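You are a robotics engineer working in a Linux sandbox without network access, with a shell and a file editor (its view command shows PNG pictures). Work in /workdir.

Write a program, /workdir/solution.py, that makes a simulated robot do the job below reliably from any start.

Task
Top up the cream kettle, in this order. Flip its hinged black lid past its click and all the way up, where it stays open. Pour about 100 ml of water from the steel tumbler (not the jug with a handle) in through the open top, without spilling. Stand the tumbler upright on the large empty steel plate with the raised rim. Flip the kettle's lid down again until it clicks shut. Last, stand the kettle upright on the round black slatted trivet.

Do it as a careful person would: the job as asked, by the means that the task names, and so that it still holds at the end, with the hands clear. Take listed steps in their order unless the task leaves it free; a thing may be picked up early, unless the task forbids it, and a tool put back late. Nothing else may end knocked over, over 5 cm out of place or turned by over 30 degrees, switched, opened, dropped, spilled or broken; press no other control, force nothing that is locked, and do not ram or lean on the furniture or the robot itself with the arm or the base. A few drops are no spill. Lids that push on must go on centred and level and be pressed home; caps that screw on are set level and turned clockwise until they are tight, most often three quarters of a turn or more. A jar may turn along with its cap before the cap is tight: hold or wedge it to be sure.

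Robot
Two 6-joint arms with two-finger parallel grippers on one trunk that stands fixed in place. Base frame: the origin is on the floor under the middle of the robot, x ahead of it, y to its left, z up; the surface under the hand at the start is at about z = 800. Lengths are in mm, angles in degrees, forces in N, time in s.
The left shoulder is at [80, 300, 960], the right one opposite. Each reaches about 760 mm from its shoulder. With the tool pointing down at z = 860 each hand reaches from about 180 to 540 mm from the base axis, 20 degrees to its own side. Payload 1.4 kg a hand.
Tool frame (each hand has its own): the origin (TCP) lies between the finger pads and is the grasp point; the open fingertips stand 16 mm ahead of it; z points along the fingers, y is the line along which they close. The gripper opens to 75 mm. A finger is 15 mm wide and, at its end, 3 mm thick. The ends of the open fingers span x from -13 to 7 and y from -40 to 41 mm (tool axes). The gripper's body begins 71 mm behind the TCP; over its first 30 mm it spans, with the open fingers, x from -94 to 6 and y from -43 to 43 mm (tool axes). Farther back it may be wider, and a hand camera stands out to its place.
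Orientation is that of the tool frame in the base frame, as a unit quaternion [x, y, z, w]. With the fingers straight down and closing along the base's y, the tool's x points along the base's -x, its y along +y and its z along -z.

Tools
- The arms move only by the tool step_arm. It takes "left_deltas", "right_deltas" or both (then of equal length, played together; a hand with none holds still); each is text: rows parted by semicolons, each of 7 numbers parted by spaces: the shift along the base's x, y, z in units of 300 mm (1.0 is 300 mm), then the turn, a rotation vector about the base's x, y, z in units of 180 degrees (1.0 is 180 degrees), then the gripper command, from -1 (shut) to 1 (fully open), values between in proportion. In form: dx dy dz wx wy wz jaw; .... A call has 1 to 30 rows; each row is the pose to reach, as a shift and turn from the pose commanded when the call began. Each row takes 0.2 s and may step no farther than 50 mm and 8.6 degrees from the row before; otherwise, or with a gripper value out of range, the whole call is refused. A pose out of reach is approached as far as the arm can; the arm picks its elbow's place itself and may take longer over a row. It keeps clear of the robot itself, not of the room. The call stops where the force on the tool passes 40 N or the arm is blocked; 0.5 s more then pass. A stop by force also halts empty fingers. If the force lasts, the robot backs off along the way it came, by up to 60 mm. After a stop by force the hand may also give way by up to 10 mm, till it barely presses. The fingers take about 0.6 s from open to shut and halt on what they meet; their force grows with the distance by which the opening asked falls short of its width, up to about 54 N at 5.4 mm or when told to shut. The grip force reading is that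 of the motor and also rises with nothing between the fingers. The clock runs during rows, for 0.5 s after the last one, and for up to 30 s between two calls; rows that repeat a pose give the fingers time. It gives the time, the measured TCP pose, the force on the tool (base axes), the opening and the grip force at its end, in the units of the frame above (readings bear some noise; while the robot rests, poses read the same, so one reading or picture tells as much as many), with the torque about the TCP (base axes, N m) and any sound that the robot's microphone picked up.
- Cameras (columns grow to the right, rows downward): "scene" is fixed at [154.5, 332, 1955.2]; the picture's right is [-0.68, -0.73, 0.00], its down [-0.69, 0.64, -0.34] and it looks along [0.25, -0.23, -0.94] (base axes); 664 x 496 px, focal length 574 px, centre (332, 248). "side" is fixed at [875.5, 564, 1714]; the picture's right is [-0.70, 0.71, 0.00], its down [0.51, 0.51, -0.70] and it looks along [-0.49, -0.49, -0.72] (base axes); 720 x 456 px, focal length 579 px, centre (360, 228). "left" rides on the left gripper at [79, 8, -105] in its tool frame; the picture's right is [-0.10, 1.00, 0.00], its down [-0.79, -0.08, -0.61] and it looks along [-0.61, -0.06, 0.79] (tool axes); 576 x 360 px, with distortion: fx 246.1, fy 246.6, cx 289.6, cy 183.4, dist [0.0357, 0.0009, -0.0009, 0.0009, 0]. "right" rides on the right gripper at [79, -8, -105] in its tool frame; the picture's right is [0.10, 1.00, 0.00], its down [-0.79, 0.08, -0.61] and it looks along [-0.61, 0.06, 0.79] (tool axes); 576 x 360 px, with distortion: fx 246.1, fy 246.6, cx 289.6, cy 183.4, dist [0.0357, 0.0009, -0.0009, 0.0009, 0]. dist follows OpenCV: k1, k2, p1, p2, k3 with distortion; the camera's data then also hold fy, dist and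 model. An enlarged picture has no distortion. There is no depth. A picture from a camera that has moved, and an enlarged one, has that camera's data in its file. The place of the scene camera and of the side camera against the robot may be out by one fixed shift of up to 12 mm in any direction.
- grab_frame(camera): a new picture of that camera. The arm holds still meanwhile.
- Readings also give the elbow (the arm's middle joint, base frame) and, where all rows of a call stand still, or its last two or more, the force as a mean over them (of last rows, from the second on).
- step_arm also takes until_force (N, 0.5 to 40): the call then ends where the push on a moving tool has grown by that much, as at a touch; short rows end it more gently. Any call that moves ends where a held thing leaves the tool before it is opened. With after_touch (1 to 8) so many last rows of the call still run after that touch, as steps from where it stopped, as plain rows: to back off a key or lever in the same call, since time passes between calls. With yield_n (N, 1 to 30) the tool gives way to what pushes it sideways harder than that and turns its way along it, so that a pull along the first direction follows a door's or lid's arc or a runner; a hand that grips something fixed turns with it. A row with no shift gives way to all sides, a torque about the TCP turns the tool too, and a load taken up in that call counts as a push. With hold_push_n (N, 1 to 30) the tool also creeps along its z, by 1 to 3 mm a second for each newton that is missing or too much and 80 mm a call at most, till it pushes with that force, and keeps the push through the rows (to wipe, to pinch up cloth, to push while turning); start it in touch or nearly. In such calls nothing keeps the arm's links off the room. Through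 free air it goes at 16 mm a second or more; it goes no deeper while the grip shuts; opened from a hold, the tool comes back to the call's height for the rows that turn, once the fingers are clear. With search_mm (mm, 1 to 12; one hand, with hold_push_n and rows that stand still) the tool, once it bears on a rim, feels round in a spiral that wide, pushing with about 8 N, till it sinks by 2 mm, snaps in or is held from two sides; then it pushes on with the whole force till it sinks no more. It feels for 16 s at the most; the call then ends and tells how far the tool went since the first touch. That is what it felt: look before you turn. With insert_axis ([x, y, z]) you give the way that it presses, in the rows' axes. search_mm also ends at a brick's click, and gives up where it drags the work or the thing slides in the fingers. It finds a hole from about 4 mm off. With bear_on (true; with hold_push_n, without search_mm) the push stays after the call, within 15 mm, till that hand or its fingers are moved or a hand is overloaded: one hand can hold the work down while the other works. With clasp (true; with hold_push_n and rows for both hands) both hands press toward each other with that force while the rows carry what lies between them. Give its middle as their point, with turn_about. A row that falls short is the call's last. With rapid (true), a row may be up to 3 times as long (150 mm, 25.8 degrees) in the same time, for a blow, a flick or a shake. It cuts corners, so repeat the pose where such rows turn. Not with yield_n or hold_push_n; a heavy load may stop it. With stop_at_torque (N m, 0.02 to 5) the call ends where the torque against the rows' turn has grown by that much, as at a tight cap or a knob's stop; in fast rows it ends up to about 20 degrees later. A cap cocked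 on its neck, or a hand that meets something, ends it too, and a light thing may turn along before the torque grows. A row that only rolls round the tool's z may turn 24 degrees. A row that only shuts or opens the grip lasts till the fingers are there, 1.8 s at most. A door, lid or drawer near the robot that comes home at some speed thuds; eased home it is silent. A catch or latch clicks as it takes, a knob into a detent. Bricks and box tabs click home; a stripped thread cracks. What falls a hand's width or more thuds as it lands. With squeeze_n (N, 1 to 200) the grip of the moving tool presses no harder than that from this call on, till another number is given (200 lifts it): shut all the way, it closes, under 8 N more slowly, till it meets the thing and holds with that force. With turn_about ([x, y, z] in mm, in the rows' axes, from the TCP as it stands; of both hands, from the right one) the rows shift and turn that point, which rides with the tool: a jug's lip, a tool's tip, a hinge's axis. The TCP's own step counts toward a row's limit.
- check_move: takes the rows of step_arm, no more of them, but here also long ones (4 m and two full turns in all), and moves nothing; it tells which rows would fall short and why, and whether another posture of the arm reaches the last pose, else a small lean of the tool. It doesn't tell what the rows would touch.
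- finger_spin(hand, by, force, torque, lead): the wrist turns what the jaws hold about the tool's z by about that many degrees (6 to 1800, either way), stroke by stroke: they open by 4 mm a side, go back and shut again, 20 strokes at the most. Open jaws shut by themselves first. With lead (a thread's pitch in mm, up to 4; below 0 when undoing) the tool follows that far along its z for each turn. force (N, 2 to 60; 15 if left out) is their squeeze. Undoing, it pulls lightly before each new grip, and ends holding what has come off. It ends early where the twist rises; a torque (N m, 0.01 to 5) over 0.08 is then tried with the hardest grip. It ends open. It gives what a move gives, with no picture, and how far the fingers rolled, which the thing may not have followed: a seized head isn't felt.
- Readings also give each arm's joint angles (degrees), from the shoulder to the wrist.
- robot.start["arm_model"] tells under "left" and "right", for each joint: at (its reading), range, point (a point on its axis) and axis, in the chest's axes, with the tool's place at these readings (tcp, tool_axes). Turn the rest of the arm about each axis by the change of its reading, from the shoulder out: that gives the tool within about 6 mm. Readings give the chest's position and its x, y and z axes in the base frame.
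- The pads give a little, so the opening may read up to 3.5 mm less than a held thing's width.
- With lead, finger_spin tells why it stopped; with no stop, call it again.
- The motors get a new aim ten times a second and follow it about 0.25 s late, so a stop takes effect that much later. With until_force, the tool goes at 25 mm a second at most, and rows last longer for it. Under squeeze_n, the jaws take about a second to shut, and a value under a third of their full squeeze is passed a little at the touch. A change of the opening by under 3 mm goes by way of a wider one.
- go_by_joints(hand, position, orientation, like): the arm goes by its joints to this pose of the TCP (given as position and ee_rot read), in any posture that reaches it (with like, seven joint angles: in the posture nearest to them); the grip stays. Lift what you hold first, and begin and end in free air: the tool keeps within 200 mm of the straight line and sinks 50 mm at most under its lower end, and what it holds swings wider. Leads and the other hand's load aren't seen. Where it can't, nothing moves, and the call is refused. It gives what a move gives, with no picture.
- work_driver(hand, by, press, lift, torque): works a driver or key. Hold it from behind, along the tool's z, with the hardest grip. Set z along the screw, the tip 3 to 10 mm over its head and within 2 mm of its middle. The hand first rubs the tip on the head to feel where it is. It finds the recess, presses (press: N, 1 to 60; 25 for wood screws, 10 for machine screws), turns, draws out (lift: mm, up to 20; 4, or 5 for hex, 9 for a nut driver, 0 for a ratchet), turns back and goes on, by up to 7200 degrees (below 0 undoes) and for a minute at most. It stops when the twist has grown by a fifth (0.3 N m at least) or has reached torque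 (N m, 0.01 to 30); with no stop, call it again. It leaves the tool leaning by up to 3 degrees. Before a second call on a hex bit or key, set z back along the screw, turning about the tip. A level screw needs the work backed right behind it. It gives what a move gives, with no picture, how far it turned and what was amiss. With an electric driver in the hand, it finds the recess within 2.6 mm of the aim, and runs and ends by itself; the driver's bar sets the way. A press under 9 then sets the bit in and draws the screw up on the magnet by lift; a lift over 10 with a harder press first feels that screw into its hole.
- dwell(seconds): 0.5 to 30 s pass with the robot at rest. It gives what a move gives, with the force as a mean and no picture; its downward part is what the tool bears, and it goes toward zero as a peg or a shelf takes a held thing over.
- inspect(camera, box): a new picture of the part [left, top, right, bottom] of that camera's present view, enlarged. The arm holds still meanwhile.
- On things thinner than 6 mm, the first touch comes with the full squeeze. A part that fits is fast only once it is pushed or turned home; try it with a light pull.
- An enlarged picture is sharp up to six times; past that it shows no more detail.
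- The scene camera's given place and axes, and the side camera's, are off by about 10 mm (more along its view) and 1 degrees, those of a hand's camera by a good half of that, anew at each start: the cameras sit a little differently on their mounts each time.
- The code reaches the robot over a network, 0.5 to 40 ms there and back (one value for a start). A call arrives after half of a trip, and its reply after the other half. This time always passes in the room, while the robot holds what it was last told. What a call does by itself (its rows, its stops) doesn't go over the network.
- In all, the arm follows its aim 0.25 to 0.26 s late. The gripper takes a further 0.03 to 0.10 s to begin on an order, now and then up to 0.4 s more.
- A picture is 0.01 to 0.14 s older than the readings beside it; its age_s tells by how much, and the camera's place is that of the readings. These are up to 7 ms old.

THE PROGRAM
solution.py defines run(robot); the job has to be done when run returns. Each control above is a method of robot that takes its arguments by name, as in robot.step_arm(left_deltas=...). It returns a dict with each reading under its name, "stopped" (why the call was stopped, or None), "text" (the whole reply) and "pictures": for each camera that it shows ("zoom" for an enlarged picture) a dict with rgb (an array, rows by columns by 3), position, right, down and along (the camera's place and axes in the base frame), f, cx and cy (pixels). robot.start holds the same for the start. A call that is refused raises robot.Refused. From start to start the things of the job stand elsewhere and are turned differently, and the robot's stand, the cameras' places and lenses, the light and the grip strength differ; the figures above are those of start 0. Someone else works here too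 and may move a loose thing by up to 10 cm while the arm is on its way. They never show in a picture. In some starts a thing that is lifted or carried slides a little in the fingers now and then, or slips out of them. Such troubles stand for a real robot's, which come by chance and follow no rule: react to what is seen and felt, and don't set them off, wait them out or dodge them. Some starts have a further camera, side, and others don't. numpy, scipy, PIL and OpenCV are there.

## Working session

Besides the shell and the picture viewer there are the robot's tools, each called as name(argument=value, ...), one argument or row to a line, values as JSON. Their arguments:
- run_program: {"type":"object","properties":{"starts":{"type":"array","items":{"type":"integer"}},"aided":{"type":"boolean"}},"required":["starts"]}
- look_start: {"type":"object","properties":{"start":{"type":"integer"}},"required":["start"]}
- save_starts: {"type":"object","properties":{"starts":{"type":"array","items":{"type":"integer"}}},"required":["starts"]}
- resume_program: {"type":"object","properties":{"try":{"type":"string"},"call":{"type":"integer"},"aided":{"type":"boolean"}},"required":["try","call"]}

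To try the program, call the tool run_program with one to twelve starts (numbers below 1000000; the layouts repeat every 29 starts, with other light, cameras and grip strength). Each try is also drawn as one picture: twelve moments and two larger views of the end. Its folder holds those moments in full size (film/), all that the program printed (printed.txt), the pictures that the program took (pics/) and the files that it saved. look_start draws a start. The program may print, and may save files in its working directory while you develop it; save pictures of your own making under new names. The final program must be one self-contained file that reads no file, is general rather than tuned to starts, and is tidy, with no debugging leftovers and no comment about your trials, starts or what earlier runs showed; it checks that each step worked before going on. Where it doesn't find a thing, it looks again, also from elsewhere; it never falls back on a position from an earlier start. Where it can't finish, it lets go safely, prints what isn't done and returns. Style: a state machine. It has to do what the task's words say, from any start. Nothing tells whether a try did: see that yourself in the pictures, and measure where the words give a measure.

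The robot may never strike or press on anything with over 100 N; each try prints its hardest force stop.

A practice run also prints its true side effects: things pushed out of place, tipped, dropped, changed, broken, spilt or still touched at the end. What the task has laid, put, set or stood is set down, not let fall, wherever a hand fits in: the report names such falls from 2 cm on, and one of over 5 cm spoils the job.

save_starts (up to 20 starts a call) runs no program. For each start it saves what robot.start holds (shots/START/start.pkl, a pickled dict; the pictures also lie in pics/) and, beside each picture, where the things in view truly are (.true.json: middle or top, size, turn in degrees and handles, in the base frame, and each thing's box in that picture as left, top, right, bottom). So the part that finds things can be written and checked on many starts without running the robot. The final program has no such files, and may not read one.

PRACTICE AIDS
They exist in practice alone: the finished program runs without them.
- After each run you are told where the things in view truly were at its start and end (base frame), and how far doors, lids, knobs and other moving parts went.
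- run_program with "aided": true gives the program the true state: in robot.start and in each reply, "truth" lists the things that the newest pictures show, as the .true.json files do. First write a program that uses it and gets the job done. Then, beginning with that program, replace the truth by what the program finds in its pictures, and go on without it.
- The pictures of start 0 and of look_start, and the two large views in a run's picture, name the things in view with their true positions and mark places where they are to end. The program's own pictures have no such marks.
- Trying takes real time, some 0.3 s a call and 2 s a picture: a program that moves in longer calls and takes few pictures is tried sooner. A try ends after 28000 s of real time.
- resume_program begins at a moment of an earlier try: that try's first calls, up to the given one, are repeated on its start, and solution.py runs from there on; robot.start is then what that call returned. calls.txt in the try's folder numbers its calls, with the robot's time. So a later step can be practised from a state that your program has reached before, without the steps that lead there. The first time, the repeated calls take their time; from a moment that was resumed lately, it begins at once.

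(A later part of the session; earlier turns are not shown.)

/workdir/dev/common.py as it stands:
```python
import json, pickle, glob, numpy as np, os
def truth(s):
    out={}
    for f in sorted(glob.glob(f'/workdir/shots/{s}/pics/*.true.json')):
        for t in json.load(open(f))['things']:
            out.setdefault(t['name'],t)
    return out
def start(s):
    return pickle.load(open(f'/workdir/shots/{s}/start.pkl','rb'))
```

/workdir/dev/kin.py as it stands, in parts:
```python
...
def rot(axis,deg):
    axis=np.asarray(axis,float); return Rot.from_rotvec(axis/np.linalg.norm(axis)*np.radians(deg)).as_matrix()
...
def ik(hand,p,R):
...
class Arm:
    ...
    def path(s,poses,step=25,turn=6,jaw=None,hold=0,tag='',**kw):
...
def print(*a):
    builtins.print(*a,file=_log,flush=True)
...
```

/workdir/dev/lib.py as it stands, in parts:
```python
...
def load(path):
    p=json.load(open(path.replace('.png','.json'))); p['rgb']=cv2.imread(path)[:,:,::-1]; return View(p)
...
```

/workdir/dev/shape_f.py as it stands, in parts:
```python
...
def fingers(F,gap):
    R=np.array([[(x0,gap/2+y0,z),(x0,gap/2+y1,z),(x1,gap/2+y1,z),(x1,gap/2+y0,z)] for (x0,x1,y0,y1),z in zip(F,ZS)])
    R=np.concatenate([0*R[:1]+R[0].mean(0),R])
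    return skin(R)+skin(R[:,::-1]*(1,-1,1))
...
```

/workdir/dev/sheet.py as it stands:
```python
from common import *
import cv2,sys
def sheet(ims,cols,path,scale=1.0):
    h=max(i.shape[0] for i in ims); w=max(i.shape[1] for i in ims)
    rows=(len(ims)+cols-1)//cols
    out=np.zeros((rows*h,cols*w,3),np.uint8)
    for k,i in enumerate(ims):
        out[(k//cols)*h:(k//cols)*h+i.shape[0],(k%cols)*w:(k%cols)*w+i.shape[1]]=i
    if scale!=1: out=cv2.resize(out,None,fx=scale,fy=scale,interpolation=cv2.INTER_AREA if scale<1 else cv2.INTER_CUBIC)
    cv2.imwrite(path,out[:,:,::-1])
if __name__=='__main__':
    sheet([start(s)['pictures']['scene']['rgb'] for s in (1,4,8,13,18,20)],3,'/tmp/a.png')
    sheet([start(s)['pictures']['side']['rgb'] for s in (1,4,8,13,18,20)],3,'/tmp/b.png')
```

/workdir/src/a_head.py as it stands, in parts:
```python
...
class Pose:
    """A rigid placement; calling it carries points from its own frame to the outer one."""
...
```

```bash
cd /workdir && cat dev/lib.py dev/kin.py dev/exp.sh dev/view.py
```

```text
import glob as _g, json, sys, time, os, pickle
for _f in sorted(_g.glob('/workdir/src/[a-y]_*.py')):
    exec(compile(open(_f).read(),_f,'exec'))
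from common import truth, start
from sheet import sheet
np.set_printoptions(precision=1,suppress=True,linewidth=170)
def load(path):
    p=json.load(open(path.replace('.png','.json'))); p['rgb']=cv2.imread(path)[:,:,::-1]; return View(p)
def true_kettle(T):
    l=T['kettle lid']; k=T['kettle']
    P=[l['pivot'],k['handles'][0],k['centre']]; Q=[(58.5,0),(122,0),(28,0)]
    if abs(l['now'])<0.1: P+=[l['centre'],l['handles'][0]]; Q+=[(0,0),(-16,0)]
    yaw=np.degrees(np.arctan2(-l['axis'][0],l['axis'][1])); yaw+=0.5*wrap(k['yaw']-yaw)
    c=np.mean([np.array(p)-q[0]*heading(yaw) for p,q in zip(P,Q)],0)
    return standing(c[0],c[1],yaw,k['foot_top_z'][0])
def true_pose(T,n):
    if n=='kettle': return true_kettle(T)
    t=T[{'tumbler':'steel tumbler','plate':'rimmed steel plate'}.get(n,n)]
    return standing(*t['centre'][:2],t['yaw'],t['foot_top_z'][0])
def draw(view,meshes,k=1,cover=None,count=900,gain=1.0):
    im=cv2.resize(view.rgb,None,fx=k,fy=k,interpolation=cv2.INTER_CUBIC)
    if gain!=1: im=(255*(im/255.)**(1/gain)).astype(np.uint8)
    for m in meshes if isinstance(meshes,(list,tuple)) else [meshes]:
        for u,v in (Outline(view,m,count,cover).uv+0.5)*k-0.5:
            im[int(round(v)),int(round(u))]=(0,255,0)
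    return im
def nudge(pose,x): return Pose(pose.p+x[:3],rot(x[3:6])@pose.R)
def shift_align(view,mesh,px=150,blur=2.5):
    o=Outline(view,mesh,300); F=view.edge_field(blur)
    g=np.arange(-px,px+1,2.); D=np.stack(np.meshgrid(g,g),-1).reshape(-1,2)
    sc=o.agreement(F,o.uv[None]+D[:,None]); d=D[sc.argmax()]
    c=o.uv.mean(0); r=lambda uv: unit(view.pose.R@np.append((uv-view.centre)/view.f,1))
    return np.degrees(np.cross(r(c+d),r(c))),sc.max()
def data(s,tag=''): return [d for d in pickle.load(open(f'/workdir/runs/008_start{s}/data.pkl','rb')) if tag in d['tag']]
import numpy as np
from scipy.spatial.transform import Rotation as Rot
SIDE={'left':1.0,'right':-1.0}
def rot(axis,deg):
    axis=np.asarray(axis,float); return Rot.from_rotvec(axis/np.linalg.norm(axis)*np.radians(deg)).as_matrix()
X,Y,Z=np.eye(3)
def tool(az,down,roll=0):
    return rot(Z,az)@rot(Y,90+down)@rot(Z,roll)
def ik(hand,p,R):
    w=p-166.3*R[:,2]-44*R[:,0]-np.array([60,300*SIDE[hand],960])
    a=np.arctan2(w[1],w[0]); ca,sa=np.cos(a),np.sin(a)
    M=np.array([[ca,sa,0],[-sa,ca,0],[0,0,1]])@R
    b=-np.arcsin(np.clip(M[1,2],-1,1)); s=np.arctan2(M[0,2],M[2,2]); c=np.arctan2(M[1,0],M[1,1])
    if s<-np.pi/2: s+=2*np.pi
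    r=np.hypot(w[0],w[1])-20-74*np.sin(s); h=w[2]-74*np.cos(s)
    d=np.hypot(r,h)
    ce=(d*d-264**2-252.2**2)/(2*264*252.2)
    e=np.arccos(np.clip(ce,-1,1))
    q2=np.arctan2(r,h)-np.arctan2(252.2*np.sin(e),264+252.2*np.cos(e))
    q3=e+np.radians(13.76)
    return np.degrees([a,q2,q3,s-q2-q3,b,c]),516.2-d
def margin(hand,p,R):
    q,sl=ik(hand,p,R)
    return min(sl/2,118-q[1],q[1]+88,175-q[2],88-abs(q[3]),88-abs(q[4]),118-abs(q[5]))
def fk(hand,q):
    a,q2,q3,q4,b,c=q; s=q2+q3+q4; rr=np.radians
    r=20+264*np.sin(rr(q2))+252.2*np.sin(rr(q2+q3-13.76))+74*np.sin(rr(s))
    h=264*np.cos(rr(q2))+252.2*np.cos(rr(q2+q3-13.76))+74*np.cos(rr(s))
    R=rot(Z,a)@rot(Y,s)@rot(X,b)@rot(Z,c)
    return np.array([60+r*np.cos(rr(a)),300*SIDE[hand]+r*np.sin(rr(a)),960+h])+166.3*R[:,2]+44*R[:,0],R
def rv(R): return np.degrees(Rot.from_matrix(R).as_rotvec())
class Arm:
    def __init__(s,robot,hand):
        s.robot,s.hand=robot,hand; s.read(robot.start); s.cp,s.cR=s.p.copy(),s.R.copy(); s.jaw=75.
    def read(s,r):
        h=s.hand; s.last=r
        s.p=np.array(r[h+'_position']); s.R=Rot.from_quat(r[h+'_ee_rot']).as_matrix(); s.gap=r[h+'_finger_gap']
        s.F=np.array(r.get(h+'_mean force',r[h+'_force'])); s.T=np.array(r[h+'_torque'])
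    def path(s,poses,step=25,turn=6,jaw=None,hold=0,tag='',**kw):
        if jaw is not None: s.jaw=jaw
        pts=[];p0,R0=s.cp,s.cR
        for p,R in poses:
            p=np.asarray(p,float); w=rv(R@R0.T); n=max(1,int(np.ceil(max(np.linalg.norm(p-p0)/step,np.linalg.norm(w)/turn))))
            pts+=[(p0+(p-p0)*k/n,Rot.from_rotvec(np.radians(w*k/n)).as_matrix()@R0) for k in range(1,n+1)]
            p0,R0=p,R
        pts+=[pts[-1]]*hold
        for i in range(0,len(pts),30):
            ch=pts[i:i+30]
            rows=';'.join(' '.join('%.6f'%v for v in [*((p-s.cp)/300),*(rv(R@s.cR.T)/180),s.jaw/37.5-1]) for p,R in ch)
            r=s.robot.step_arm(**{s.hand+'_deltas':rows},**kw); s.read(r); s.cp,s.cR=ch[-1]
            extra={k:v for k,v in r.items() if k.split('_',1)[-1] not in ('position','ee_rot','force','mean force','torque','finger_gap','gripper_force','joint angles','elbow') and not k.startswith('chest') and 'joints allow' not in k and k not in('text','truth','pictures','time') and v is not None}
            if extra: print('   !!',extra)
            if r['stopped']:
                s.cp,s.cR=s.p.copy(),s.R.copy(); break
        if tag: s.show(tag)
        import json
        open('joints.jsonl','a').write(json.dumps([s.hand,tag,list(ik(s.hand,s.cp,s.cR)[0]),list(ik(s.hand,s.p,s.R)[0]),r[s.hand+'_joint angles'],list(s.F),list(s.T)])+'\n')
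        return r
    def show(s,tag):
        print(f"{tag} t={s.last['time']} {s.hand[0]} p={s.p} e={np.round(s.p-s.cp,1)} er={np.round(rv(s.R@s.cR.T),1)} F={np.round(s.F,1)} T={s.T} gap={s.gap} g={s.last[s.hand+'_gripper_force']}")
    def go(s,p,R,**kw): return s.path([(p,R)],**kw)
    def joint(s,p,R,**kw):
        q0=ik(s.hand,s.cp,s.cR)[0]; q1=ik(s.hand,np.asarray(p,float),R)[0]
        n=int(np.abs(q1-q0).max()/4)+1
        return s.path([fk(s.hand,q0+(q1-q0)*k/n) for k in range(1,n+1)],step=45,turn=8,**kw)
    def settle(s,p,R,n=2,tag=''):
        for _ in range(n):
            s.go(s.cp+(np.asarray(p)-s.p),R@s.R.T@s.cR,hold=1,tag=tag)
    def grip(s,jaw,**kw): return s.go(s.cp,s.cR,jaw=jaw,hold=2,tag='grip',**kw)
def proj(p,Xw):
    d=np.asarray(Xw,float)-p['position']; z=d@p['along']
    return p['cx']+p['f']*(d@p['right'])/z, p['cy']+p['f']*(d@p['down'])/z, z
def zoom(robot,cam,Xw,r):
    p=robot.start['pictures'].get(cam) if cam in('scene','side') else None
    if p is None: p=robot.grab_frame(camera=cam)['pictures'][cam]; robot.start['pictures'][cam]=p
    u,v,z=proj(p,Xw); h=r*p['f']/z; H,W=p['rgb'].shape[:2]
    try: return robot.inspect(camera=cam,box=[max(0,int(u-h*1.3)),max(0,int(v-h)),min(W,int(u+h*1.3)),min(H,int(v+h))])
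    except robot.Refused as e: print('refused',e)
def truths(r):
    t=r['truth']; return {x['name']:x for x in (t['things'] if isinstance(t,dict) else t)}
import builtins
_log=open('log.txt','w') if __name__!='kin' else None
def print(*a):
    builtins.print(*a,file=_log,flush=True)
def kettle_frame(T):
    l=T['kettle lid']; k=T['kettle']
    h=np.array(k['handles'][0]); kn=np.array(l['handles'][0])
    yaw=np.degrees(np.arctan2(-l['axis'][0],l['axis'][1]))
    u=np.array([np.cos(np.radians(yaw)),np.sin(np.radians(yaw)),0])
    c=(np.array(l['pivot'])-58.5*u+h-122*u+np.array(k['centre'])-28*u)/3; c[2]=k['foot_top_z'][0]
    return c,yaw,u
def status(robot,names=('kettle lid','kettle'),r=None):
    T=truths(r or robot.grab_frame(camera='scene'))
    print('      TRUE',[{k:v for k,v in T[n].items() if k in('centre','now','yaw','tilt','foot_top_z') or k not in ('name','handles','moves','axis','pivot','shut_open','box','size')} for n in names if n in T])
    return T
#!/bin/bash
cat /workdir/dev/kin.py - > /workdir/solution.py
import sys,glob,cv2
from sheet import sheet
# view.py run pattern cols scale [indices]
run=sorted(glob.glob(f'/workdir/runs/{sys.argv[1]}*'))[-1]
fs=sorted(glob.glob(f'{run}/{sys.argv[2]}'))
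if len(sys.argv)>5: fs=[fs[int(i)] for i in sys.argv[5].split(',')]
print([f.split('/')[-1] for f in fs])
sheet([cv2.imread(f)[:,:,::-1] for f in fs],int(sys.argv[3]),'/tmp/a.png',float(sys.argv[4]))
```

```bash
cd /workdir && cat dev/common.py dev/sheet.py dev/shape_k.py dev/shape_all.py dev/shape_stand.py dev/shape_f.py dev/hand_err.py; python3 -c "
import pickle
print(pickle.load(open('dev/shape.pkl','rb')))
print(pickle.load(open('dev/fingers.pkl','rb')))"
```

```text
import json, pickle, glob, numpy as np, os
def truth(s):
    out={}
    for f in sorted(glob.glob(f'/workdir/shots/{s}/pics/*.true.json')):
        for t in json.load(open(f))['things']:
            out.setdefault(t['name'],t)
    return out
def start(s):
    return pickle.load(open(f'/workdir/shots/{s}/start.pkl','rb'))
from common import *
import cv2,sys
def sheet(ims,cols,path,scale=1.0):
    h=max(i.shape[0] for i in ims); w=max(i.shape[1] for i in ims)
    rows=(len(ims)+cols-1)//cols
    out=np.zeros((rows*h,cols*w,3),np.uint8)
    for k,i in enumerate(ims):
        out[(k//cols)*h:(k//cols)*h+i.shape[0],(k%cols)*w:(k%cols)*w+i.shape[1]]=i
    if scale!=1: out=cv2.resize(out,None,fx=scale,fy=scale,interpolation=cv2.INTER_AREA if scale<1 else cv2.INTER_CUBIC)
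    cv2.imwrite(path,out[:,:,::-1])
if __name__=='__main__':
    sheet([start(s)['pictures']['scene']['rgb'] for s in (1,4,8,13,18,20)],3,'/tmp/a.png')
    sheet([start(s)['pictures']['side']['rgb'] for s in (1,4,8,13,18,20)],3,'/tmp/b.png')
from lib import *
P0=dict(rb=77.5,zb=16,r1=76,r2=75.5,r3=67,r4=58,z4=192.5,r5=58,z5=196,sp=23.5,sw=22,sz=150,rl=56.5,zl=198,zl1=202,zl2=207,zl3=210,cut=38,kr=12,kz0=217,kz1=228,ks=5,hr=12,
 h0=178,h1x=100,h1z=178,h2x=122,h2z=165,h3x=124,h4x=122,h4z=60,h5x=105,h5z=46,h6=46,swx=126,swx0=98,swy=13,swa=-62)
def kettle(p,lid=0):
    g=type('P',(),p)
    zs=np.array([g.zb,35,110,150,165,178,187,g.z4]); rs=np.interp(zs,[g.zb,35,110,g.z4],[g.r1,g.r2,g.r3,g.r4])
    prof=[(g.rb-1,0),(g.rb,g.zb-1.5)]+list(zip(rs,zs))+[(g.r5,g.z5),(g.r5-3.5,g.z5),(g.r5-2,g.z5-12)]
    R=circles(prof,72); off=180-np.abs(np.degrees(np.arctan2(R[...,1],R[...,0])))
    R[...,:2]+=unit(R[...,:2])*(g.sp*np.exp(-(off/g.sw)**2)*np.clip((R[...,2]-g.sz)/(g.z5-g.sz),0,1)**2)[...,None]
    m=skin(R,(0,2,9,11))
    m+=skin(tube(rounded([(57,g.h0),(g.h1x,g.h1z),(g.h2x,g.h2z),(g.h3x,113),(g.h4x,g.h4z),(g.h5x,g.h5z),(72,g.h6)]),g.hr))
    m+=box((g.swx0,-g.swy,19),(g.swx,g.swy,26)).placed(Pose(R=rot(g.swa*Z)))
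    L=circles([(0,g.zl),(g.rl,g.zl),(g.rl-1,g.zl1),(40,g.zl2),(20,g.zl3),(0,g.zl3+1)]); L[...,0]=np.maximum(L[...,0],-g.cut)
    K=circles([(g.ks,209),(g.ks,g.kz0),(g.kr-2,g.kz0+0.5),(g.kr,g.kz0+3),(g.kr,g.kz1-4),(g.kr-3,g.kz1-1),(0,g.kz1)],24)-16*X
    return m+(skin(L,(1,))+skin(K)).placed(Pose().turned(lid*Y,np.array([58.5,0,199])))
D=[(13,'003_start13/pics/%03d_zoom.png',(1,3),0),(13,'003_start13/pics/%03d_zoom.png',(4,6),0),(20,'003_start20/pics/%03d_zoom.png',(1,3),0),(20,'003_start20/pics/%03d_zoom.png',(4,6),0),(0,'005_start0/pics/%03d_zoom.png',(40,),82),(0,'005_start0/pics/%03d_zoom.png',(41,),82)]
if __name__=='__main__':
    G=[(true_kettle(truth(s)),[load('/workdir/runs/'+f%i) for i in ii],lid) for s,f,ii,lid in D]
    names=list(P0); n=len(names)
    x=np.array(list(P0.values())+sum([[0,0,0]+list(shift_align(vs[0],kettle(P0,lid).placed(T))[0]) for T,vs,lid in G],[]))
    def scene(x):
        p=dict(zip(names,x)); M={0:kettle(p,0),82:kettle(p,82)}
        return [(v.from_pose(nudge(v.pose,x[n+6*i:])),M[lid].placed(T),None) for i,(T,vs,lid) in enumerate(G) for v in vs]
    prior=x.copy(); prior[n:]=0
    x,sc=fit(scene,x,[3]*n+[8,8,8,.8,.8,.8]*len(G),(5,4,3,3,2,2,1.5,1,1,.7,.7),prior,count=900)
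    print({k:round(float(v),1) for k,v in zip(names,x)}); print(x[n:].reshape(-1,6),sc*100)
    S=scene(x); sheet([draw(*S[i][:2],count=1500) for i in (1,2,5,6,7,8)],3,'/tmp/a.png')
from lib import *
import shape_k
P=dict(shape_k.P0); P.update(r1=77.5,r2=77.5,r3=69,r4=58.5,r5=58.7,sp=22,sw=18,rl=58,cut=42,swa=-60,h1z=180,h6=42,h5z=42,h4x=124)
FIX=dict(z5=196,kr=12,ks=5,sz=150)
for k in FIX: P.pop(k)
P.update(tb=28.,tt=35,tr=38.2,tri=34.5,trz=94.5,pr=108,pf=91,pz=20,vr=90,vi=80.5,vs=21.5,vw=3.8,vz=14,
  bx0=-60,bx1=180,by=430,bz1=893,bz0=833,fx=-30,fr=44,fz=898,por=26,ox=0,oa=229,ob=95,oz=25,cr=88,dr=152,dz=70)
def tumbler(g): return skin(circles([(0,0),(g.tb-3,0),(g.tb,4),(g.tt,91),(g.tr,g.trz),(g.tr-1.5,96),(g.tri,95),(g.tb-1,4),(0,3)]),(6,))
def plate(g): return skin(circles([(96,0),(g.pr-3,18),(g.pr,g.pz),(g.pr-4,21),(g.pf,4),(0,4)],64),(4,))
def trivet(g):
    m=skin(circles([(g.vi,g.vz-4),(g.vr,g.vz-4),(g.vr,g.vz+1),(g.vi,g.vz+1),(g.vi,g.vz-4)],64))
    for k in range(-3,4):
        h=np.sqrt(82**2-(k*21.5)**2); m+=box((-h,k*g.vs-g.vw,g.vz-2),(h,k*g.vs+g.vw,g.vz+2))
    return m
def stand(g):
    a,b=g.oa,g.ob
    return (box((g.bx0,-g.by,g.bz0),(g.bx1,g.by,g.bz1))+skin(circles([(g.fr,g.bz1),(g.fr,g.fz),(g.por,g.fz),(g.por,1300)],24)+g.fx*X,(1,))
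      +(prism([(a,-b),(a,b),(b,a),(-b,a),(-a,b),(-a,-b),(-b,-a),(b,-a)],0,g.oz)+skin(circles([(g.dr,g.oz),(g.dr,g.dz),(g.cr,g.dz),(g.cr,g.bz0)],32),(1,2))).placed(Pose(g.ox*X)))
_c={}
def meshes(p):
    key=tuple(p.values())
    if key not in _c:
        g=type('P',(),p); _c[key]=dict(kettle=shape_k.kettle({**p,**FIX}),tumbler=tumbler(g),plate=plate(g),trivet=trivet(g),stand=stand(g))
    return _c[key]
NM={'kettle':'kettle','steel tumbler':'tumbler','trivet':'trivet','rimmed steel plate':'plate','flange':'stand','foot':'stand'}
if __name__=='__main__':
    names=list(P); n=len(names); G=[]; x=list(P.values()); sp=[2]*(n-16)+[8]*16
    for s in (4,9,22,38):
        T=truth(s); tp=lambda o: Pose() if o=='stand' else true_pose(T,o)
        for cam in ('scene','side'):
            it=[(View(d['pic']),NM[d['tag'].split(':')[1]] if ':' in d['tag'] else 'stand') for d in data(s,cam)]
            it=[(v,o,tp(o)) for v,o in it]; v,o,t=it[1]
            r,sc=shift_align(v,meshes(P)[o].placed(t)); G.append(it); x+=[0,0,0,*r]; sp+=[8,8,8,.8,.8,.8]
    x=np.array(x,float); prior=x.copy(); prior[n:]=0
    def sub(i,p,c): return [(v.from_pose(nudge(v.pose,c)),meshes(p)[o].placed(t),None) for v,o,t in G[i]]
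    for i in range(len(G)):
        x[n+6*i:n+6*i+6]=fit(lambda c:sub(i,P,c)[1:5],x[n+6*i:n+6*i+6],sp[-6:],(6,5,4,3,2,1.5,1),np.zeros(6))[0]
    scene=lambda x: sum([sub(i,dict(zip(names,x)),x[n+6*i:]) for i in range(len(G))],[])
    st=lambda y:[t for t,(v,o,_) in zip(scene(np.r_[x[:n-16],y,x[n:]]),sum(G,[])) if o=='stand']
    x[n-16:n]=fit(st,x[n-16:n],[15]*16,(15,12,9,6,4))[0]
    x,sc=fit(scene,x,sp,(2,1.5,1,1,.7),prior,count=600)
    print({k:round(float(v),1) for k,v in zip(names,x)}); print(x[n:].reshape(-1,6),(sc*100).round())
    pickle.dump((dict(zip(names,x)),x[n:].reshape(-1,6)),open('shape.pkl','wb'))
    S=scene(x); sheet([draw(*S[i][:2],count=2500) for i in (12,14,15,16,18,21)],3,'/tmp/a.png')
from lib import *
import shape_all as A
P,_=pickle.load(open('shape.pkl','rb')); M=A.meshes(P)
S0=dict(bx0=-79,bx1=163,by=432,bz1=858,bz0=796,fx=-46,fr=43.8,fz=863,por=25.8,oa=224,ob=93,oz=35,cr=85)
_c={}
def stand(y):
    k=tuple(y)
    if k not in _c:
        g=type('P',(),dict(zip(S0,y))); a,b=g.oa,g.ob
        _c[k]=(box((g.bx0,-g.by,g.bz0),(g.bx1,g.by,g.bz1))+skin(circles([(g.fr,g.bz1),(g.fr,g.fz),(g.por,g.fz),(g.por,1300)],24)+g.fx*X,(1,))
          +prism([(a,-b),(a,b),(b,a),(-b,a),(-a,b),(-a,-b),(-b,-a),(b,-a)],0,g.oz)+skin(circles([(g.cr,130),(g.cr,g.bz0)],32)))
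    return _c[k]
G=[];C=[];y=np.array(list(S0.values()),float)
def cam(v,c):
    w=v.from_pose(nudge(v.pose,c)); w.f=v.f*(1+c[6]/100); return w
for s in range(40):
    T=truth(s)
    for cn in ('scene',):
        v=View(start(s)['pictures'][cn]); m=None
        for o in ('kettle','tumbler','plate','trivet'):
            q=M[o].placed(true_pose(T,o)); m=q if m is None else m+q
        r,sc=shift_align(v,m,40,1.5); G.append((v,m)); C.append(np.r_[0,0,0,r,0])
sp=[8,8,12,.8,.8,.8,1]
for it in range(3):
    for i,(v,m) in enumerate(G):
        C[i],sc=fit(lambda c:[(cam(v,c),m,None),(cam(v,c),stand(y),None)],C[i],sp,(12,8,6,4,3) if it==0 else (4,3),np.zeros(7),count=800)
    y,sc=fit(lambda y:[(cam(v,c),stand(y),None) for (v,m),c in zip(G,C)],y,[8]*len(y),(5,3),count=800)
    print(dict(zip(S0,y.round(1).tolist())),sc.min(),sc.mean())
C=np.array(C); np.set_printoptions(precision=2); print(C.mean(0),C.std(0),np.abs(C).max(0))
loc=np.array([c[:3]@v.pose.R for c,(v,m) in zip(C,G)]); print(loc.mean(0),loc.std(0))
from lib import *
ZS=[16,12,0,-15,-30,-50,-66]
F0=np.array([(-1,5,0,2),(-6,6,0,3.5),(-15,6,0,6),(-30,6,1,11),(-46,6,2,17),(-72,6,3,25),(-94,6,4,27)],float)
def fingers(F,gap):
    R=np.array([[(x0,gap/2+y0,z),(x0,gap/2+y1,z),(x1,gap/2+y1,z),(x1,gap/2+y0,z)] for (x0,x1,y0,y1),z in zip(F,ZS)])
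    R=np.concatenate([0*R[:1]+R[0].mean(0),R])
    return skin(R)+skin(R[:,::-1]*(1,-1,1))
COVER=box((-95,-75,-100),(7,75,-56))
def toolview(p,r,h):
    v=View(p); tool=Pose(r[h+'_position'],Rotation.from_quat(r[h+'_ee_rot']).as_matrix())
    return v.from_pose(tool.inverse()@v.pose),r[h+'_finger_gap']
if __name__=='__main__':
    G=[[toolview(d['pic'],d['read'],h) for d in data(s,h+':fingers')[:3]] for s in(4,9,22,38) for h in('left','right')]
    G2=[[toolview(start(s)['pictures'][h],start(s),h)] for s in range(40) for h in('left','right')]
    F=F0.copy(); C=[np.r_[0,0,0,shift_align(g[0][0],fingers(F,75),10,2)[0]] for g in G]; sp=[3.5]*3+[.35]*3
    sub=lambda g,F,c:[(v.from_pose(nudge(v.pose,c)),fingers(F,gap),COVER) for v,gap in g]
    x=np.r_[F.ravel(),np.zeros(48)]; pr=x.copy()
    scene=lambda x:sum([sub(g,x[:28].reshape(7,4),x[28+6*i:]) for i,g in enumerate(G)],[])
    x,sc=fit(scene,x,[2,.5,.5,1]*7+sp*8,(6,5,4,3,2,1.5,1,.7,.5),pr)
    F=x[:28].reshape(7,4); np.set_printoptions(precision=2); print(F.round(1).tolist(),'\n',x[28:].reshape(8,6),sc)
    C=[fit(lambda c:sub(g,F,c),np.zeros(6),sp,(6,4,3,2,1.5,1)) for g in G2]; sc=np.array([c[1][0] for c in C]); C=np.array([c[0] for c in C])
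    print(np.percentile(sc,[0,10,50,100]),np.median(C,0),C.std(0))
    pickle.dump((F,x[28:].reshape(8,6)),open('fingers.pkl','wb'))
    S=scene(x); sheet([draw(*S[i][:2],cover=COVER,gain=1.5) for i in (0,6,17)],3,'/tmp/a.png')
from lib import *
import shape_all as A, shape_f as B
P,_=pickle.load(open('shape.pkl','rb')); M=A.meshes(P); F,C=pickle.load(open('fingers.pkl','rb'))
i=0; ims=[]; out=[]
for s in (4,9,22,38):
    T=truth(s); K=M['kettle'].placed(true_kettle(T)); m=K
    for o in ('tumbler','plate','trivet'): m=m+M[o].placed(true_pose(T,o))
    for h in ('left','right'):
        for d in data(s,h+':kettle'):
            r=d['read']; v,gap=B.toolview(d['pic'],r,h); mount=nudge(v.pose,C[i]); tool=Pose(r[h+'_position'],Rotation.from_quat(r[h+'_ee_rot']).as_matrix())
            cover=B.fingers(F,gap)+B.COVER
            w,_=shift_align(v.from_pose(tool@mount),K,30,1.5); x0=np.r_[tool.turned(w,(tool@mount).p).p-tool.p,w]
            def scene(x,m=m):
                t=nudge(tool,x); return [(v.from_pose(t@mount),m,cover.placed(t))]
            x,sc=fit(lambda x:scene(x,K),x0,[6]*3+[3]*3,(10,8,6,4,3,2),np.zeros(6),count=600)
            x,sc=fit(scene,x,[6]*3+[3]*3,(4,3,2,1.5,1.5),np.zeros(6),count=2000)
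            print(s,h[0],np.delete(r[h+'_joint angles'],2).round(),x,sc*100) if s in(9,22) else None
            out.append((s,h,r[h+'_joint angles'],tool.p,tool.R,x,sc[0]))
        i+=1
pickle.dump(out,open('hand_err.pkl','wb'))
({'rb': np.float64(79.27290441157247), 'zb': np.float64(13.007521935075474), 'r1': np.float64(79.17648014668141), 'r2': np.float64(77.20422734194129), 'r3': np.float64(68.92241395861096), 'r4': np.float64(59.11730519930585), 'z4': np.float64(194.0982876990949), 'r5': np.float64(59.22134643251807), 'sp': np.float64(22.79101596305103), 'sw': np.float64(19.92565247945573), 'rl': np.float64(57.989716969482146), 'zl': np.float64(199.3754840968495), 'zl1': np.float64(201.67154689622646), 'zl2': np.float64(207.0), 'zl3': np.float64(210.0), 'cut': np.float64(45.84960848551562), 'kz0': np.float64(216.06402465906112), 'kz1': np.float64(228.39338159391633), 'hr': np.float64(11.658289770452608), 'h0': np.float64(177.987566230926), 'h1x': np.float64(100.09018030726678), 'h1z': np.float64(180.915355958268), 'h2x': np.float64(119.71481600261373), 'h2z': np.float64(164.85587548338293), 'h3x': np.float64(121.13792363255062), 'h4x': np.float64(123.90684281275402), 'h4z': np.float64(60.90770426932543), 'h5x': np.float64(104.06400988298309), 'h5z': np.float64(42.72074906112069), 'h6': np.float64(41.22816164568089), 'swx': np.float64(124.26655611321542), 'swx0': np.float64(96.05077975057343), 'swy': np.float64(11.494358811397456), 'swa': np.float64(-61.66724263079831), 'tb': np.float64(26.917428029276792), 'tt': np.float64(35.47324232598815), 'tr': np.float64(39.01219533441719), 'tri': np.float64(35.09518023393369), 'trz': np.float64(95.26333236228622), 'pr': np.float64(108.26810017144557), 'pf': np.float64(93.67755631163931), 'pz': np.float64(21.56684884687688), 'vr':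 np.float64(90.01271986210877), 'vi': np.float64(80.92656806936384), 'vs': np.float64(20.337677829169525), 'vw': np.float64(3.9695465397842007), 'vz': np.float64(15.261712371062368), 'bx0': np.float64(-78.72566679296203), 'bx1': np.float64(163.26921996706554), 'by': np.float64(432.8352547133749), 'bz1': np.float64(858.549403574286), 'bz0': np.float64(795.6812343654451), 'fx': np.float64(-45.891722571978455), 'fr': np.float64(43.80846914732971), 'fz': np.float64(862.5228181733862), 'por': np.float64(25.806723688768695), 'ox': np.float64(-0.19050324134674082), 'oa': np.float64(224.04231178078376), 'ob': np.float64(93.02230636468484), 'oz': np.float64(44.97767640812136), 'cr': np.float64(84.33055417609232), 'dr': np.float64(150.14369856786328), 'dz': np.float64(50.67505391598381)}, array([[ 9.18228381e+00, -4.80302750e+00, -2.85070764e+01,
        -5.19091200e-01, -7.19090080e-01,  1.06476751e-01],
       [ 1.38239121e+00, -9.44243250e-02, -1.72102948e+01,
        -2.10952057e-01,  2.46232582e-02,  3.36524892e-01],
       [-1.75597229e+00,  2.82787941e+00, -8.80339127e+00,
        -5.56160971e-01, -4.90762708e-02,  1.13671076e-01],
       [-4.71658820e+00, -2.69931224e+00, -2.02800199e+01,
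         4.51748527e-01, -5.49158140e-01,  8.11402497e-01],
       [-1.06287571e+01, -2.68604851e+00,  1.42467225e+00,
        -8.82090604e-01, -1.12302704e+00, -9.15355240e-01],
       [-2.70392959e+00, -7.61544328e+00, -1.78057164e+01,
        -2.29853447e-02, -2.04108019e-01, -3.29775858e-01],
       [ 7.47218137e+00, -1.66466356e-01,  9.79456439e+00,
         7.58797363e-01, -2.00435831e-01,  1.12172032e+00],
       [-8.12419645e-01, -4.25349413e+00, -3.22465270e+00,
        -2.26164733e-01, -2.49056030e-01, -1.62358570e-01]]))
(array([[ -3.87246328,   5.61603322,   0.22282471,   2.70421645],
       [ -8.40146836,   6.17171554,   0.13080712,   3.3748075 ],
       [-18.64373925,   5.89038762,   0.16678416,   5.49711065],
       [-32.47315592,   6.57993955,   1.17585877,   8.45702959],
       [-46.18372037,   6.25407034,   2.1002226 ,  15.27423735],
       [-72.        ,   6.09300303,   3.        ,  23.81645225],
       [-94.        ,   5.03652028,   4.        ,  24.81746763]]), array([[ 2.42532307e+00,  1.17385519e+00, -1.58480438e-01,
         4.27317366e-02, -8.14293278e-02, -4.08139620e-01],
       [-9.86819892e+00, -3.72002158e+00,  1.29132471e+01,
        -5.96882915e-01, -2.58722947e-01, -1.80025423e-01],
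       [ 8.57414670e-02,  1.67217915e+00, -4.82117600e+00,
         4.08508333e-01,  3.42035106e-01,  8.17077514e-02],
       [ 1.07167844e+01, -4.06316636e+00, -4.69581816e+00,
        -1.97497543e-01, -2.68807884e-01, -1.90917242e-02],
       [ 1.45533927e+00,  3.37182562e+00,  4.66056623e+00,
        -2.25050268e-01, -2.71112292e-01,  5.12898111e-02],
       [-6.08432044e+00, -4.78802562e+00, -1.83769206e+00,
         1.50741068e-02, -3.94829345e-01,  5.21632246e-02],
       [-7.39384990e+00,  7.24664468e-01,  1.58805941e+01,
         1.48948949e-01,  3.19997010e-01,  1.34124434e-01],
       [ 1.26602270e+01,  7.58454328e-01, -1.37754081e+01,
        -2.33358197e-02,  1.88896460e-01,  1.68178895e-01]]))
```

View /workdir/start0/pics/000_scene.png

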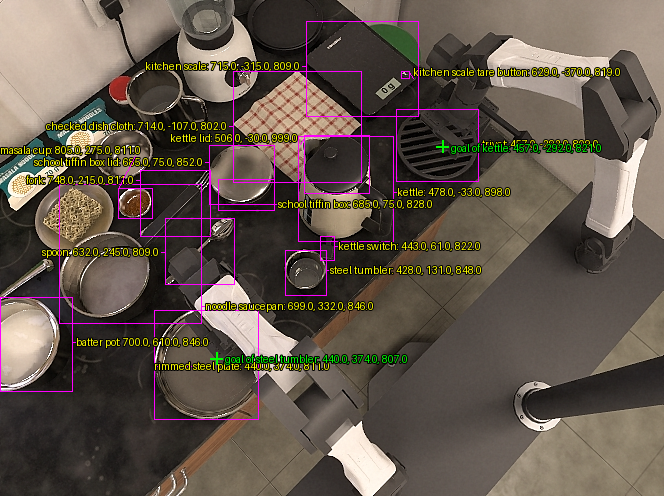

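View /workdir/start0/pics/000_side.png

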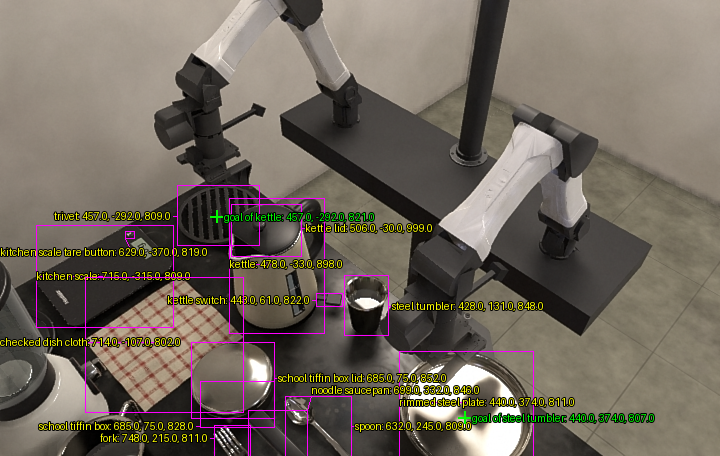

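```bash
cd /workdir && sed -n '/^def status/,$p' solution.py; python3 -c "
import json
d=json.load(open('shots/0/pics/000_scene.true.json'))
for t in (d['things'] if isinstance(d,dict) else d): print(t)
"; ls shots/0 shots/0/pics runs/008_start4 runs/008_start4/pics | head -120
```

```text
def status(robot,names=('kettle lid','kettle'),r=None):
    T=truths(r or robot.grab_frame(camera='scene'))
    print('      TRUE',[{k:v for k,v in T[n].items() if k in('centre','now','yaw','tilt','foot_top_z') or k not in ('name','handles','moves','axis','pivot','shut_open','box','size')} for n in names if n in T])
    return T
import pickle
def run(robot):
    L=Arm(robot,'left'); A=Arm(robot,'right'); out=[]
    T=truths(robot.start); c,yaw,u=kettle_frame(T)
    def keep(tag,r,H=None):
        if r is None: return
        out.append(dict(tag=tag,pic=list(r['pictures'].values())[0],read={k:v for k,v in (H or A).last.items() if k not in('pictures','truth')}))
    for H in (L,A):
        H.go(H.cp+[0,0,80],H.cR); H.joint([245,300*SIDE[H.hand],1080],tool(0,40))
    keep('scene',robot.grab_frame(camera='scene')); keep('side',robot.grab_frame(camera='side'))
    for cam in ('scene','side'):
        for n,r in (('kettle',170),('steel tumbler',85),('trivet',120),('rimmed steel plate',140)):
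            keep(cam+':'+n,zoom(robot,cam,T[n]['centre'],r))
    keep('scene:flange',zoom(robot,'scene',[-30,0,893],100)); keep('scene:foot',zoom(robot,'scene',[60,0,20],260))
    for H in (L,A):
        s=SIDE[H.hand]; az0=np.degrees(np.arctan2(c[1]-300*s,c[0]-60))
        for g in (75,50,25,0,75):
            H.grip(g)
            keep(H.hand+':fingers',robot.inspect(camera=H.hand,box=[96,120,480,360]),H)
        for da,dn,roll,z in ((0,50,0,1050),(-35*s,50,0,1050),(25*s,50,0,1050),(0,50,50,1070),(0,50,-50,1070),(0,65,0,1040),(0,20,70,1080),(0,20,-70,1080),(0,50,0,1050)):
            R=tool(az0+da,dn,roll); P=c-tool(az0+da,0)[:,2]*190; P[2]=z
            if margin(H.hand,P,R)<3: continue
            H.joint(P,R,hold=1); keep(H.hand+':kettle',robot.grab_frame(camera=H.hand),H)
            if roll==0: keep(H.hand+':kzoom',robot.inspect(camera=H.hand,box=[130,0,450,200]),H)
        H.joint([245,300*s,1080],tool(0,40))
    pickle.dump(out,open('data.pkl','wb'))
{'name': 'kettle lid', 'centre': [506.0, -30.0, 999.0], 'handles': [[522.0, -28.0, 1022.0]], 'moves': 'turns', 'axis': [0.11, -0.99, 0.0], 'pivot': [448.0, -36.0, 999.0], 'now': -0.0, 'shut_open': [0.0, 82.0], 'box': [304, 135, 369, 193]}
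{'name': 'steel tumbler', 'centre': [428.0, 131.0, 848.0], 'size': [78.0, 76.0, 96.0], 'yaw': 92.0, 'tilt': 0, 'foot_top_z': [800.0, 896.0], 'box': [285, 250, 326, 295]}
{'name': 'kettle', 'centre': [478.0, -33.0, 898.0], 'size': [219.0, 156.0, 196.0], 'yaw': -173.0, 'tilt': 0, 'foot_top_z': [800.0, 996.0], 'handles': [[385.0, -43.0, 913.0]], 'box': [298, 136, 393, 241]}
{'name': 'rimmed steel plate', 'centre': [440.0, 374.0, 811.0], 'size': [218.0, 213.0, 21.0], 'yaw': 173.0, 'tilt': 0, 'foot_top_z': [800.0, 821.0], 'box': [154, 310, 258, 419]}
{'name': 'trivet', 'centre': [457.0, -292.0, 809.0], 'size': [180.0, 180.0, 18.0], 'yaw': 58.0, 'tilt': 0, 'foot_top_z': [800.0, 818.0], 'box': [396, 109, 478, 181]}
{'name': 'kettle switch', 'centre': [443.0, 61.0, 822.0], 'handles': [[440.0, 65.0, 826.0]], 'moves': 'turns', 'axis': [-0.8, -0.59, 0.0], 'pivot': [466.0, 29.0, 822.0], 'now': -0.0, 'shut_open': [0.0, 14.0], 'box': [320, 236, 334, 260]}
{'name': 'kitchen scale tare button', 'centre': [629.0, -370.0, 819.0], 'handles': [[629.0, -370.0, 821.0]], 'moves': 'slides', 'axis': [0.0, 0.0, -1.0], 'now': -0.0, 'shut_open': [0.0, 2.0], 'box': [401, 71, 409, 78]}
{'name': 'spoon', 'centre': [632.0, 245.0, 809.0], 'size': [189.0, 39.0, 18.0], 'yaw': -88.0, 'tilt': 0, 'foot_top_z': [800.0, 818.0], 'handles': [[631.0, 271.0, 808.0]], 'box': [165, 218, 234, 284]}
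{'name': 'noodle saucepan', 'centre': [699.0, 332.0, 846.0], 'size': [328.0, 168.0, 92.0], 'yaw': -87.0, 'tilt': 0, 'foot_top_z': [800.0, 892.0], 'box': [59, 184, 201, 323]}
{'name': 'kitchen scale', 'centre': [715.0, -315.0, 809.0], 'size': [170.0, 220.0, 18.0], 'yaw': -90.0, 'tilt': 0, 'foot_top_z': [800.0, 818.0], 'box': [306, 21, 418, 116]}
{'name': 'school tiffin box lid', 'centre': [685.0, 75.0, 852.0], 'size': [138.0, 134.0, 20.0], 'yaw': -90.0, 'tilt': 0, 'foot_top_z': [842.0, 862.0], 'box': [209, 145, 274, 204]}
{'name': 'school tiffin box', 'centre': [685.0, 75.0, 828.0], 'size': [128.0, 126.0, 55.0], 'yaw': -90.0, 'tilt': 0, 'foot_top_z': [800.0, 855.0], 'box': [218, 179, 274, 210]}
{'name': 'fork', 'centre': [748.0, 215.0, 811.0], 'size': [195.0, 25.0, 22.0], 'yaw': -90.0, 'tilt': 0, 'foot_top_z': [800.0, 822.0], 'handles': [[748.0, 242.0, 807.0]], 'box': [140, 170, 210, 236]}
{'name': 'checked dish cloth', 'centre': [714.0, -107.0, 802.0], 'corners': [[819.0, -207.0, 801.0], [815.0, -5.0, 801.0], [610.0, -5.0, 804.0], [612.0, -211.0, 801.0]], 'top_z': 812.0, 'own_corners': [[610.0, -5.0, 804.0], [612.0, -211.0, 801.0], [819.0, -207.0, 801.0], [815.0, -5.0, 801.0]], 'lies_open': 1.0, 'box': [233, 71, 361, 182]}
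{'name': 'masala cup', 'centre': [805.0, 275.0, 811.0], 'size': [70.0, 68.0, 21.0], 'yaw': -90.0, 'tilt': 0, 'foot_top_z': [800.0, 821.0], 'box': [118, 188, 152, 218]}
{'name': 'batter pot', 'centre': [700.0, 610.0, 846.0], 'size': [172.0, 168.0, 91.0], 'yaw': -90.0, 'tilt': 0, 'foot_top_z': [800.0, 891.0], 'box': [0, 297, 72, 391]}
runs/008_start4:
calls.txt
data.pkl
film
film.png
joints.jsonl
log.txt
pics
printed.txt
solution.py

runs/008_start4/pics:
000_left.json
000_left.png
000_right.json
000_right.png
000_scene.json
000_scene.png
000_side.json
000_side.png
007_scene.json
007_scene.png
008_side.json
008_side.png
009_zoom.json
009_zoom.png
010_zoom.json
010_zoom.png
011_zoom.json
011_zoom.png
012_zoom.json
012_zoom.png
013_zoom.json
013_zoom.png
014_zoom.json
014_zoom.png
015_zoom.json
015_zoom.png
016_zoom.json
016_zoom.png
017_zoom.json
017_zoom.png
018_zoom.json
018_zoom.png
020_zoom.json
020_zoom.png
022_zoom.json
022_zoom.png
024_zoom.json
024_zoom.png
027_zoom.json
027_zoom.png
029_zoom.json
029_zoom.png
031_left.json
031_left.png
032_zoom.json
032_zoom.png
035_left.json
035_left.png
036_zoom.json
036_zoom.png
039_left.json
039_left.png
040_zoom.json
040_zoom.png
043_left.json
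043_left.png
046_left.json
046_left.png
048_left.json
048_left.png
049_zoom.json
049_zoom.png
052_left.json
052_left.png
056_left.json
056_left.png
059_left.json
059_left.png
060_zoom.json
060_zoom.png
063_zoom.json
063_zoom.png
066_zoom.json
066_zoom.png
068_zoom.json
068_zoom.png
070_zoom.json
070_zoom.png
072_zoom.json
072_zoom.png
075_right.json
075_right.png
076_zoom.json
076_zoom.png
078_right.json
078_right.png
079_zoom.json
079_zoom.png
082_right.json
082_right.png
083_zoom.json
083_zoom.png
085_right.json
085_right.png
088_right.json
088_right.png
090_right.json
090_right.png
091_zoom.json
091_zoom.png
094_right.json
094_right.png
098_right.json
098_right.png
101_right.json
101_right.png
102_zoom.json
102_zoom.png
```

```bash
cd /workdir/dev && cat > /tmp/he.py <<'E'
import sys; sys.path.insert(0,'/workdir/dev')
from lib import *
D=pickle.load(open('hand_err.pkl','rb'))
def chain(side,q):
    a,q2,q3,q4,b,c=q; Rz=rot(a*Z); P0=np.array([60,300*side,960.]); y=Rz@Y
    P1=P0+20*Rz@X; R2=Rz@rot(q2*Y); P2=P1+264*R2@Z; P3=P2+252.2*Rz@rot((q2+q3-13.76)*Y)@Z
    R4=Rz@rot((q2+q3+q4)*Y); P4=P3+74*R4@Z; R5=R4@rot(b*X); R=R5@rot(c*Z)
    return np.array([P0,P1,P2,P3,P4,P4]),np.array([Z,y,y,y,R4@X,R@Z]),Pose(P4+166.3*R[:,2]+44*R[:,0],R)
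for s in (4,9,22,38):
  for h in ('left','right'):
    d=[x for x in D if x[0]==s and x[1]==h and x[6]>0.3]
    A=[];b=[]
    for _,_,q,p,R,e,sc in d:
        q=np.delete(q,2); q[4]-=90
        import kin
        q=kin.ik(h,p,R)[0]
        P,ax,T=chain(1 if h=='left' else -1,q)
        J=np.vstack([np.cross(ax,T.p-P).T*np.pi/180,ax.T]); W=np.array([1,1,1,4,4,4])
        A.append(J*W[:,None]); b.append(e*W)
        if s==9 and h=='left': print(q,e,sc)
    A=np.vstack(A); b=np.concatenate(b)
    x=np.linalg.solve(A.T@A+np.eye(6)*.5,A.T@b); r=(b-A@x).reshape(-1,6)/W
    print(s,h,len(d),'offs',x,'rms',np.sqrt((r**2).mean(0)),'raw',np.sqrt(((b.reshape(-1,6)/W)**2).mean(0)))
E
python3 /tmp/he.py; python3 -c "
import pickle
s=pickle.load(open('/workdir/shots/0/start.pkl','rb'))
print(s['arm_model']['left']); print([k for k in s])"
```

```text
4 left 9 offs [ 0.3  0.9 -0.8  1.6 -0.6 -0.8] rms [1.8 1.4 2.4 0.4 0.4 0.4] raw [1.7 3.7 4.4 1.1 1.5 1.4]
4 right 9 offs [ 0.1  1.  -0.7  0.7  0.6 -2.5] rms [1.9 1.5 1.6 0.2 0.6 0.4] raw [3.3 1.6 3.2 2.5 0.7 1.4]
[-38.5  -3.6  98.7  45.3  -0.2  -0.3] [ 0.4  7.  -7.6  5.8  1.8  1. ] 0.6436789046886887
[-15.6  18.8  70.3  66.6  32.7  51.1] [-1.   2.  -5.2  5.1  2.9 -0.7] 0.6205639884535921
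[-57.2   9.4  83.5  56.6 -26.  -35.9] [ 1.7  6.6 -8.8  5.6 -0.2  1.7] 0.5185782853233271
[-45.5  -4.1  96.7  48.1  -4.5  44.5] [-1.   5.9 -6.6  6.4  1.5  1.3] 0.6600638218008255
[-32.3  -4.6  97.5  47.6   3.8 -44.5] [ 3.1  1.8 -8.2  5.3  3.6  1.6] 0.5204258349719644
[-38.6  10.2  80.5  63.8   0.2  -0.3] [ 2.2  8.8 -4.6  5.3  2.1  0. ] 0.5745613512092171
[-48.7 -24.7 133.4   2.1  -9.5  66. ] [  3.2   4.  -12.5   6.3   1.9   3. ] 0.6472395578153975
[-28.6 -25.2 134.1   1.6   9.4 -66.1] [  9.1   2.9 -18.4   3.2   2.2   1.2] 0.4999506809691875
[-38.4  -3.4  98.6  44.5   0.5  -0.3] [ 1.6  6.4 -7.7  5.7  2.   1. ] 0.6381901895623938
9 left 9 offs [-0.7  3.1 -3.3  5.  -3.5  0.7] rms [1.8 2.1 3.8 0.6 0.6 0.7] raw [3.6 5.6 9.7 5.5 2.2 1.5]
9 right 9 offs [-0.9  1.3 -1.2  2.6 -1.6 -2.8] rms [1.1 2.4 1.6 0.2 0.2 0.5] raw [2.7 4.3 5.  2.2 2.1 2.3]
22 left 9 offs [-2.3 -4.   3.2 -5.1 -2.5 -2.1] rms [6.1 5.1 3.1 0.3 1.  1.1] raw [ 7.  11.1 15.8  2.7  5.6  1.5]
22 right 9 offs [-0.6  1.9 -2.7  4.2  0.   0.4] rms [3.7 3.  2.9 0.3 0.5 0.7] raw [3.9 5.3 5.5 1.8 3.2 1.2]
38 left 9 offs [-0.8  2.4 -2.4  4.5 -3.6  0.4] rms [2.2 2.1 3.4 0.6 0.5 0.9] raw [3.4 6.2 9.8 5.2 1.9 1.7]
38 right 9 offs [-1.   1.6 -1.5  3.  -1.8 -3.1] rms [1.5 2.3 1.9 0.3 0.3 0.5] raw [2.3 4.7 5.2 2.3 2.3 2.4]
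{'at': [0.36, 26.73, 0.0, 93.21, 59.74, 90.38, -0.21], 'range': [[-148.0, 173.0], [-88.0, 118.0], [0.0, 0.0], [2.0, 175.0], [-88.0, 88.0], [2.0, 178.0], [-118.0, 118.0]], 'point': [[60.0, 300.0, -40.9], [80.0, 299.8, 0.0], [80.0, 299.8, 0.0], [198.7, 299.1, 235.8], [441.0, 297.6, 165.5], [480.9, 297.3, 91.7], [441.6, 297.8, 56.2]], 'axis': [[0.0, 0.0, -1.0], [0.0063, 1.0, 0.0], [0.0, 0.0, 0.0], [0.0063, 1.0, 0.0], [0.0063, 1.0, 0.0], [1.0, -0.0063, 0.0056], [-0.0057, -0.0065, 1.0]], 'slides': [False, False, False, False, False, False, False], 'tcp': [398.3, 299.1, -75.0], 'tool_axes': [[-0.9999, 0.01, -0.0056], [0.01, 0.9999, 0.0066], [0.0057, 0.0065, -1.0]]}
['stopped', 'text', 'time', 'left_position', 'left_ee_rot', 'left_force', 'left_torque', 'left_finger_gap', 'left_gripper_force', 'left_joint angles', 'left_elbow', 'right_position', 'right_ee_rot', 'right_force', 'right_torque', 'right_finger_gap', 'right_gripper_force', 'right_joint angles', 'right_elbow', 'chest position', 'chest axes', 'pictures', 'arm_model']
```

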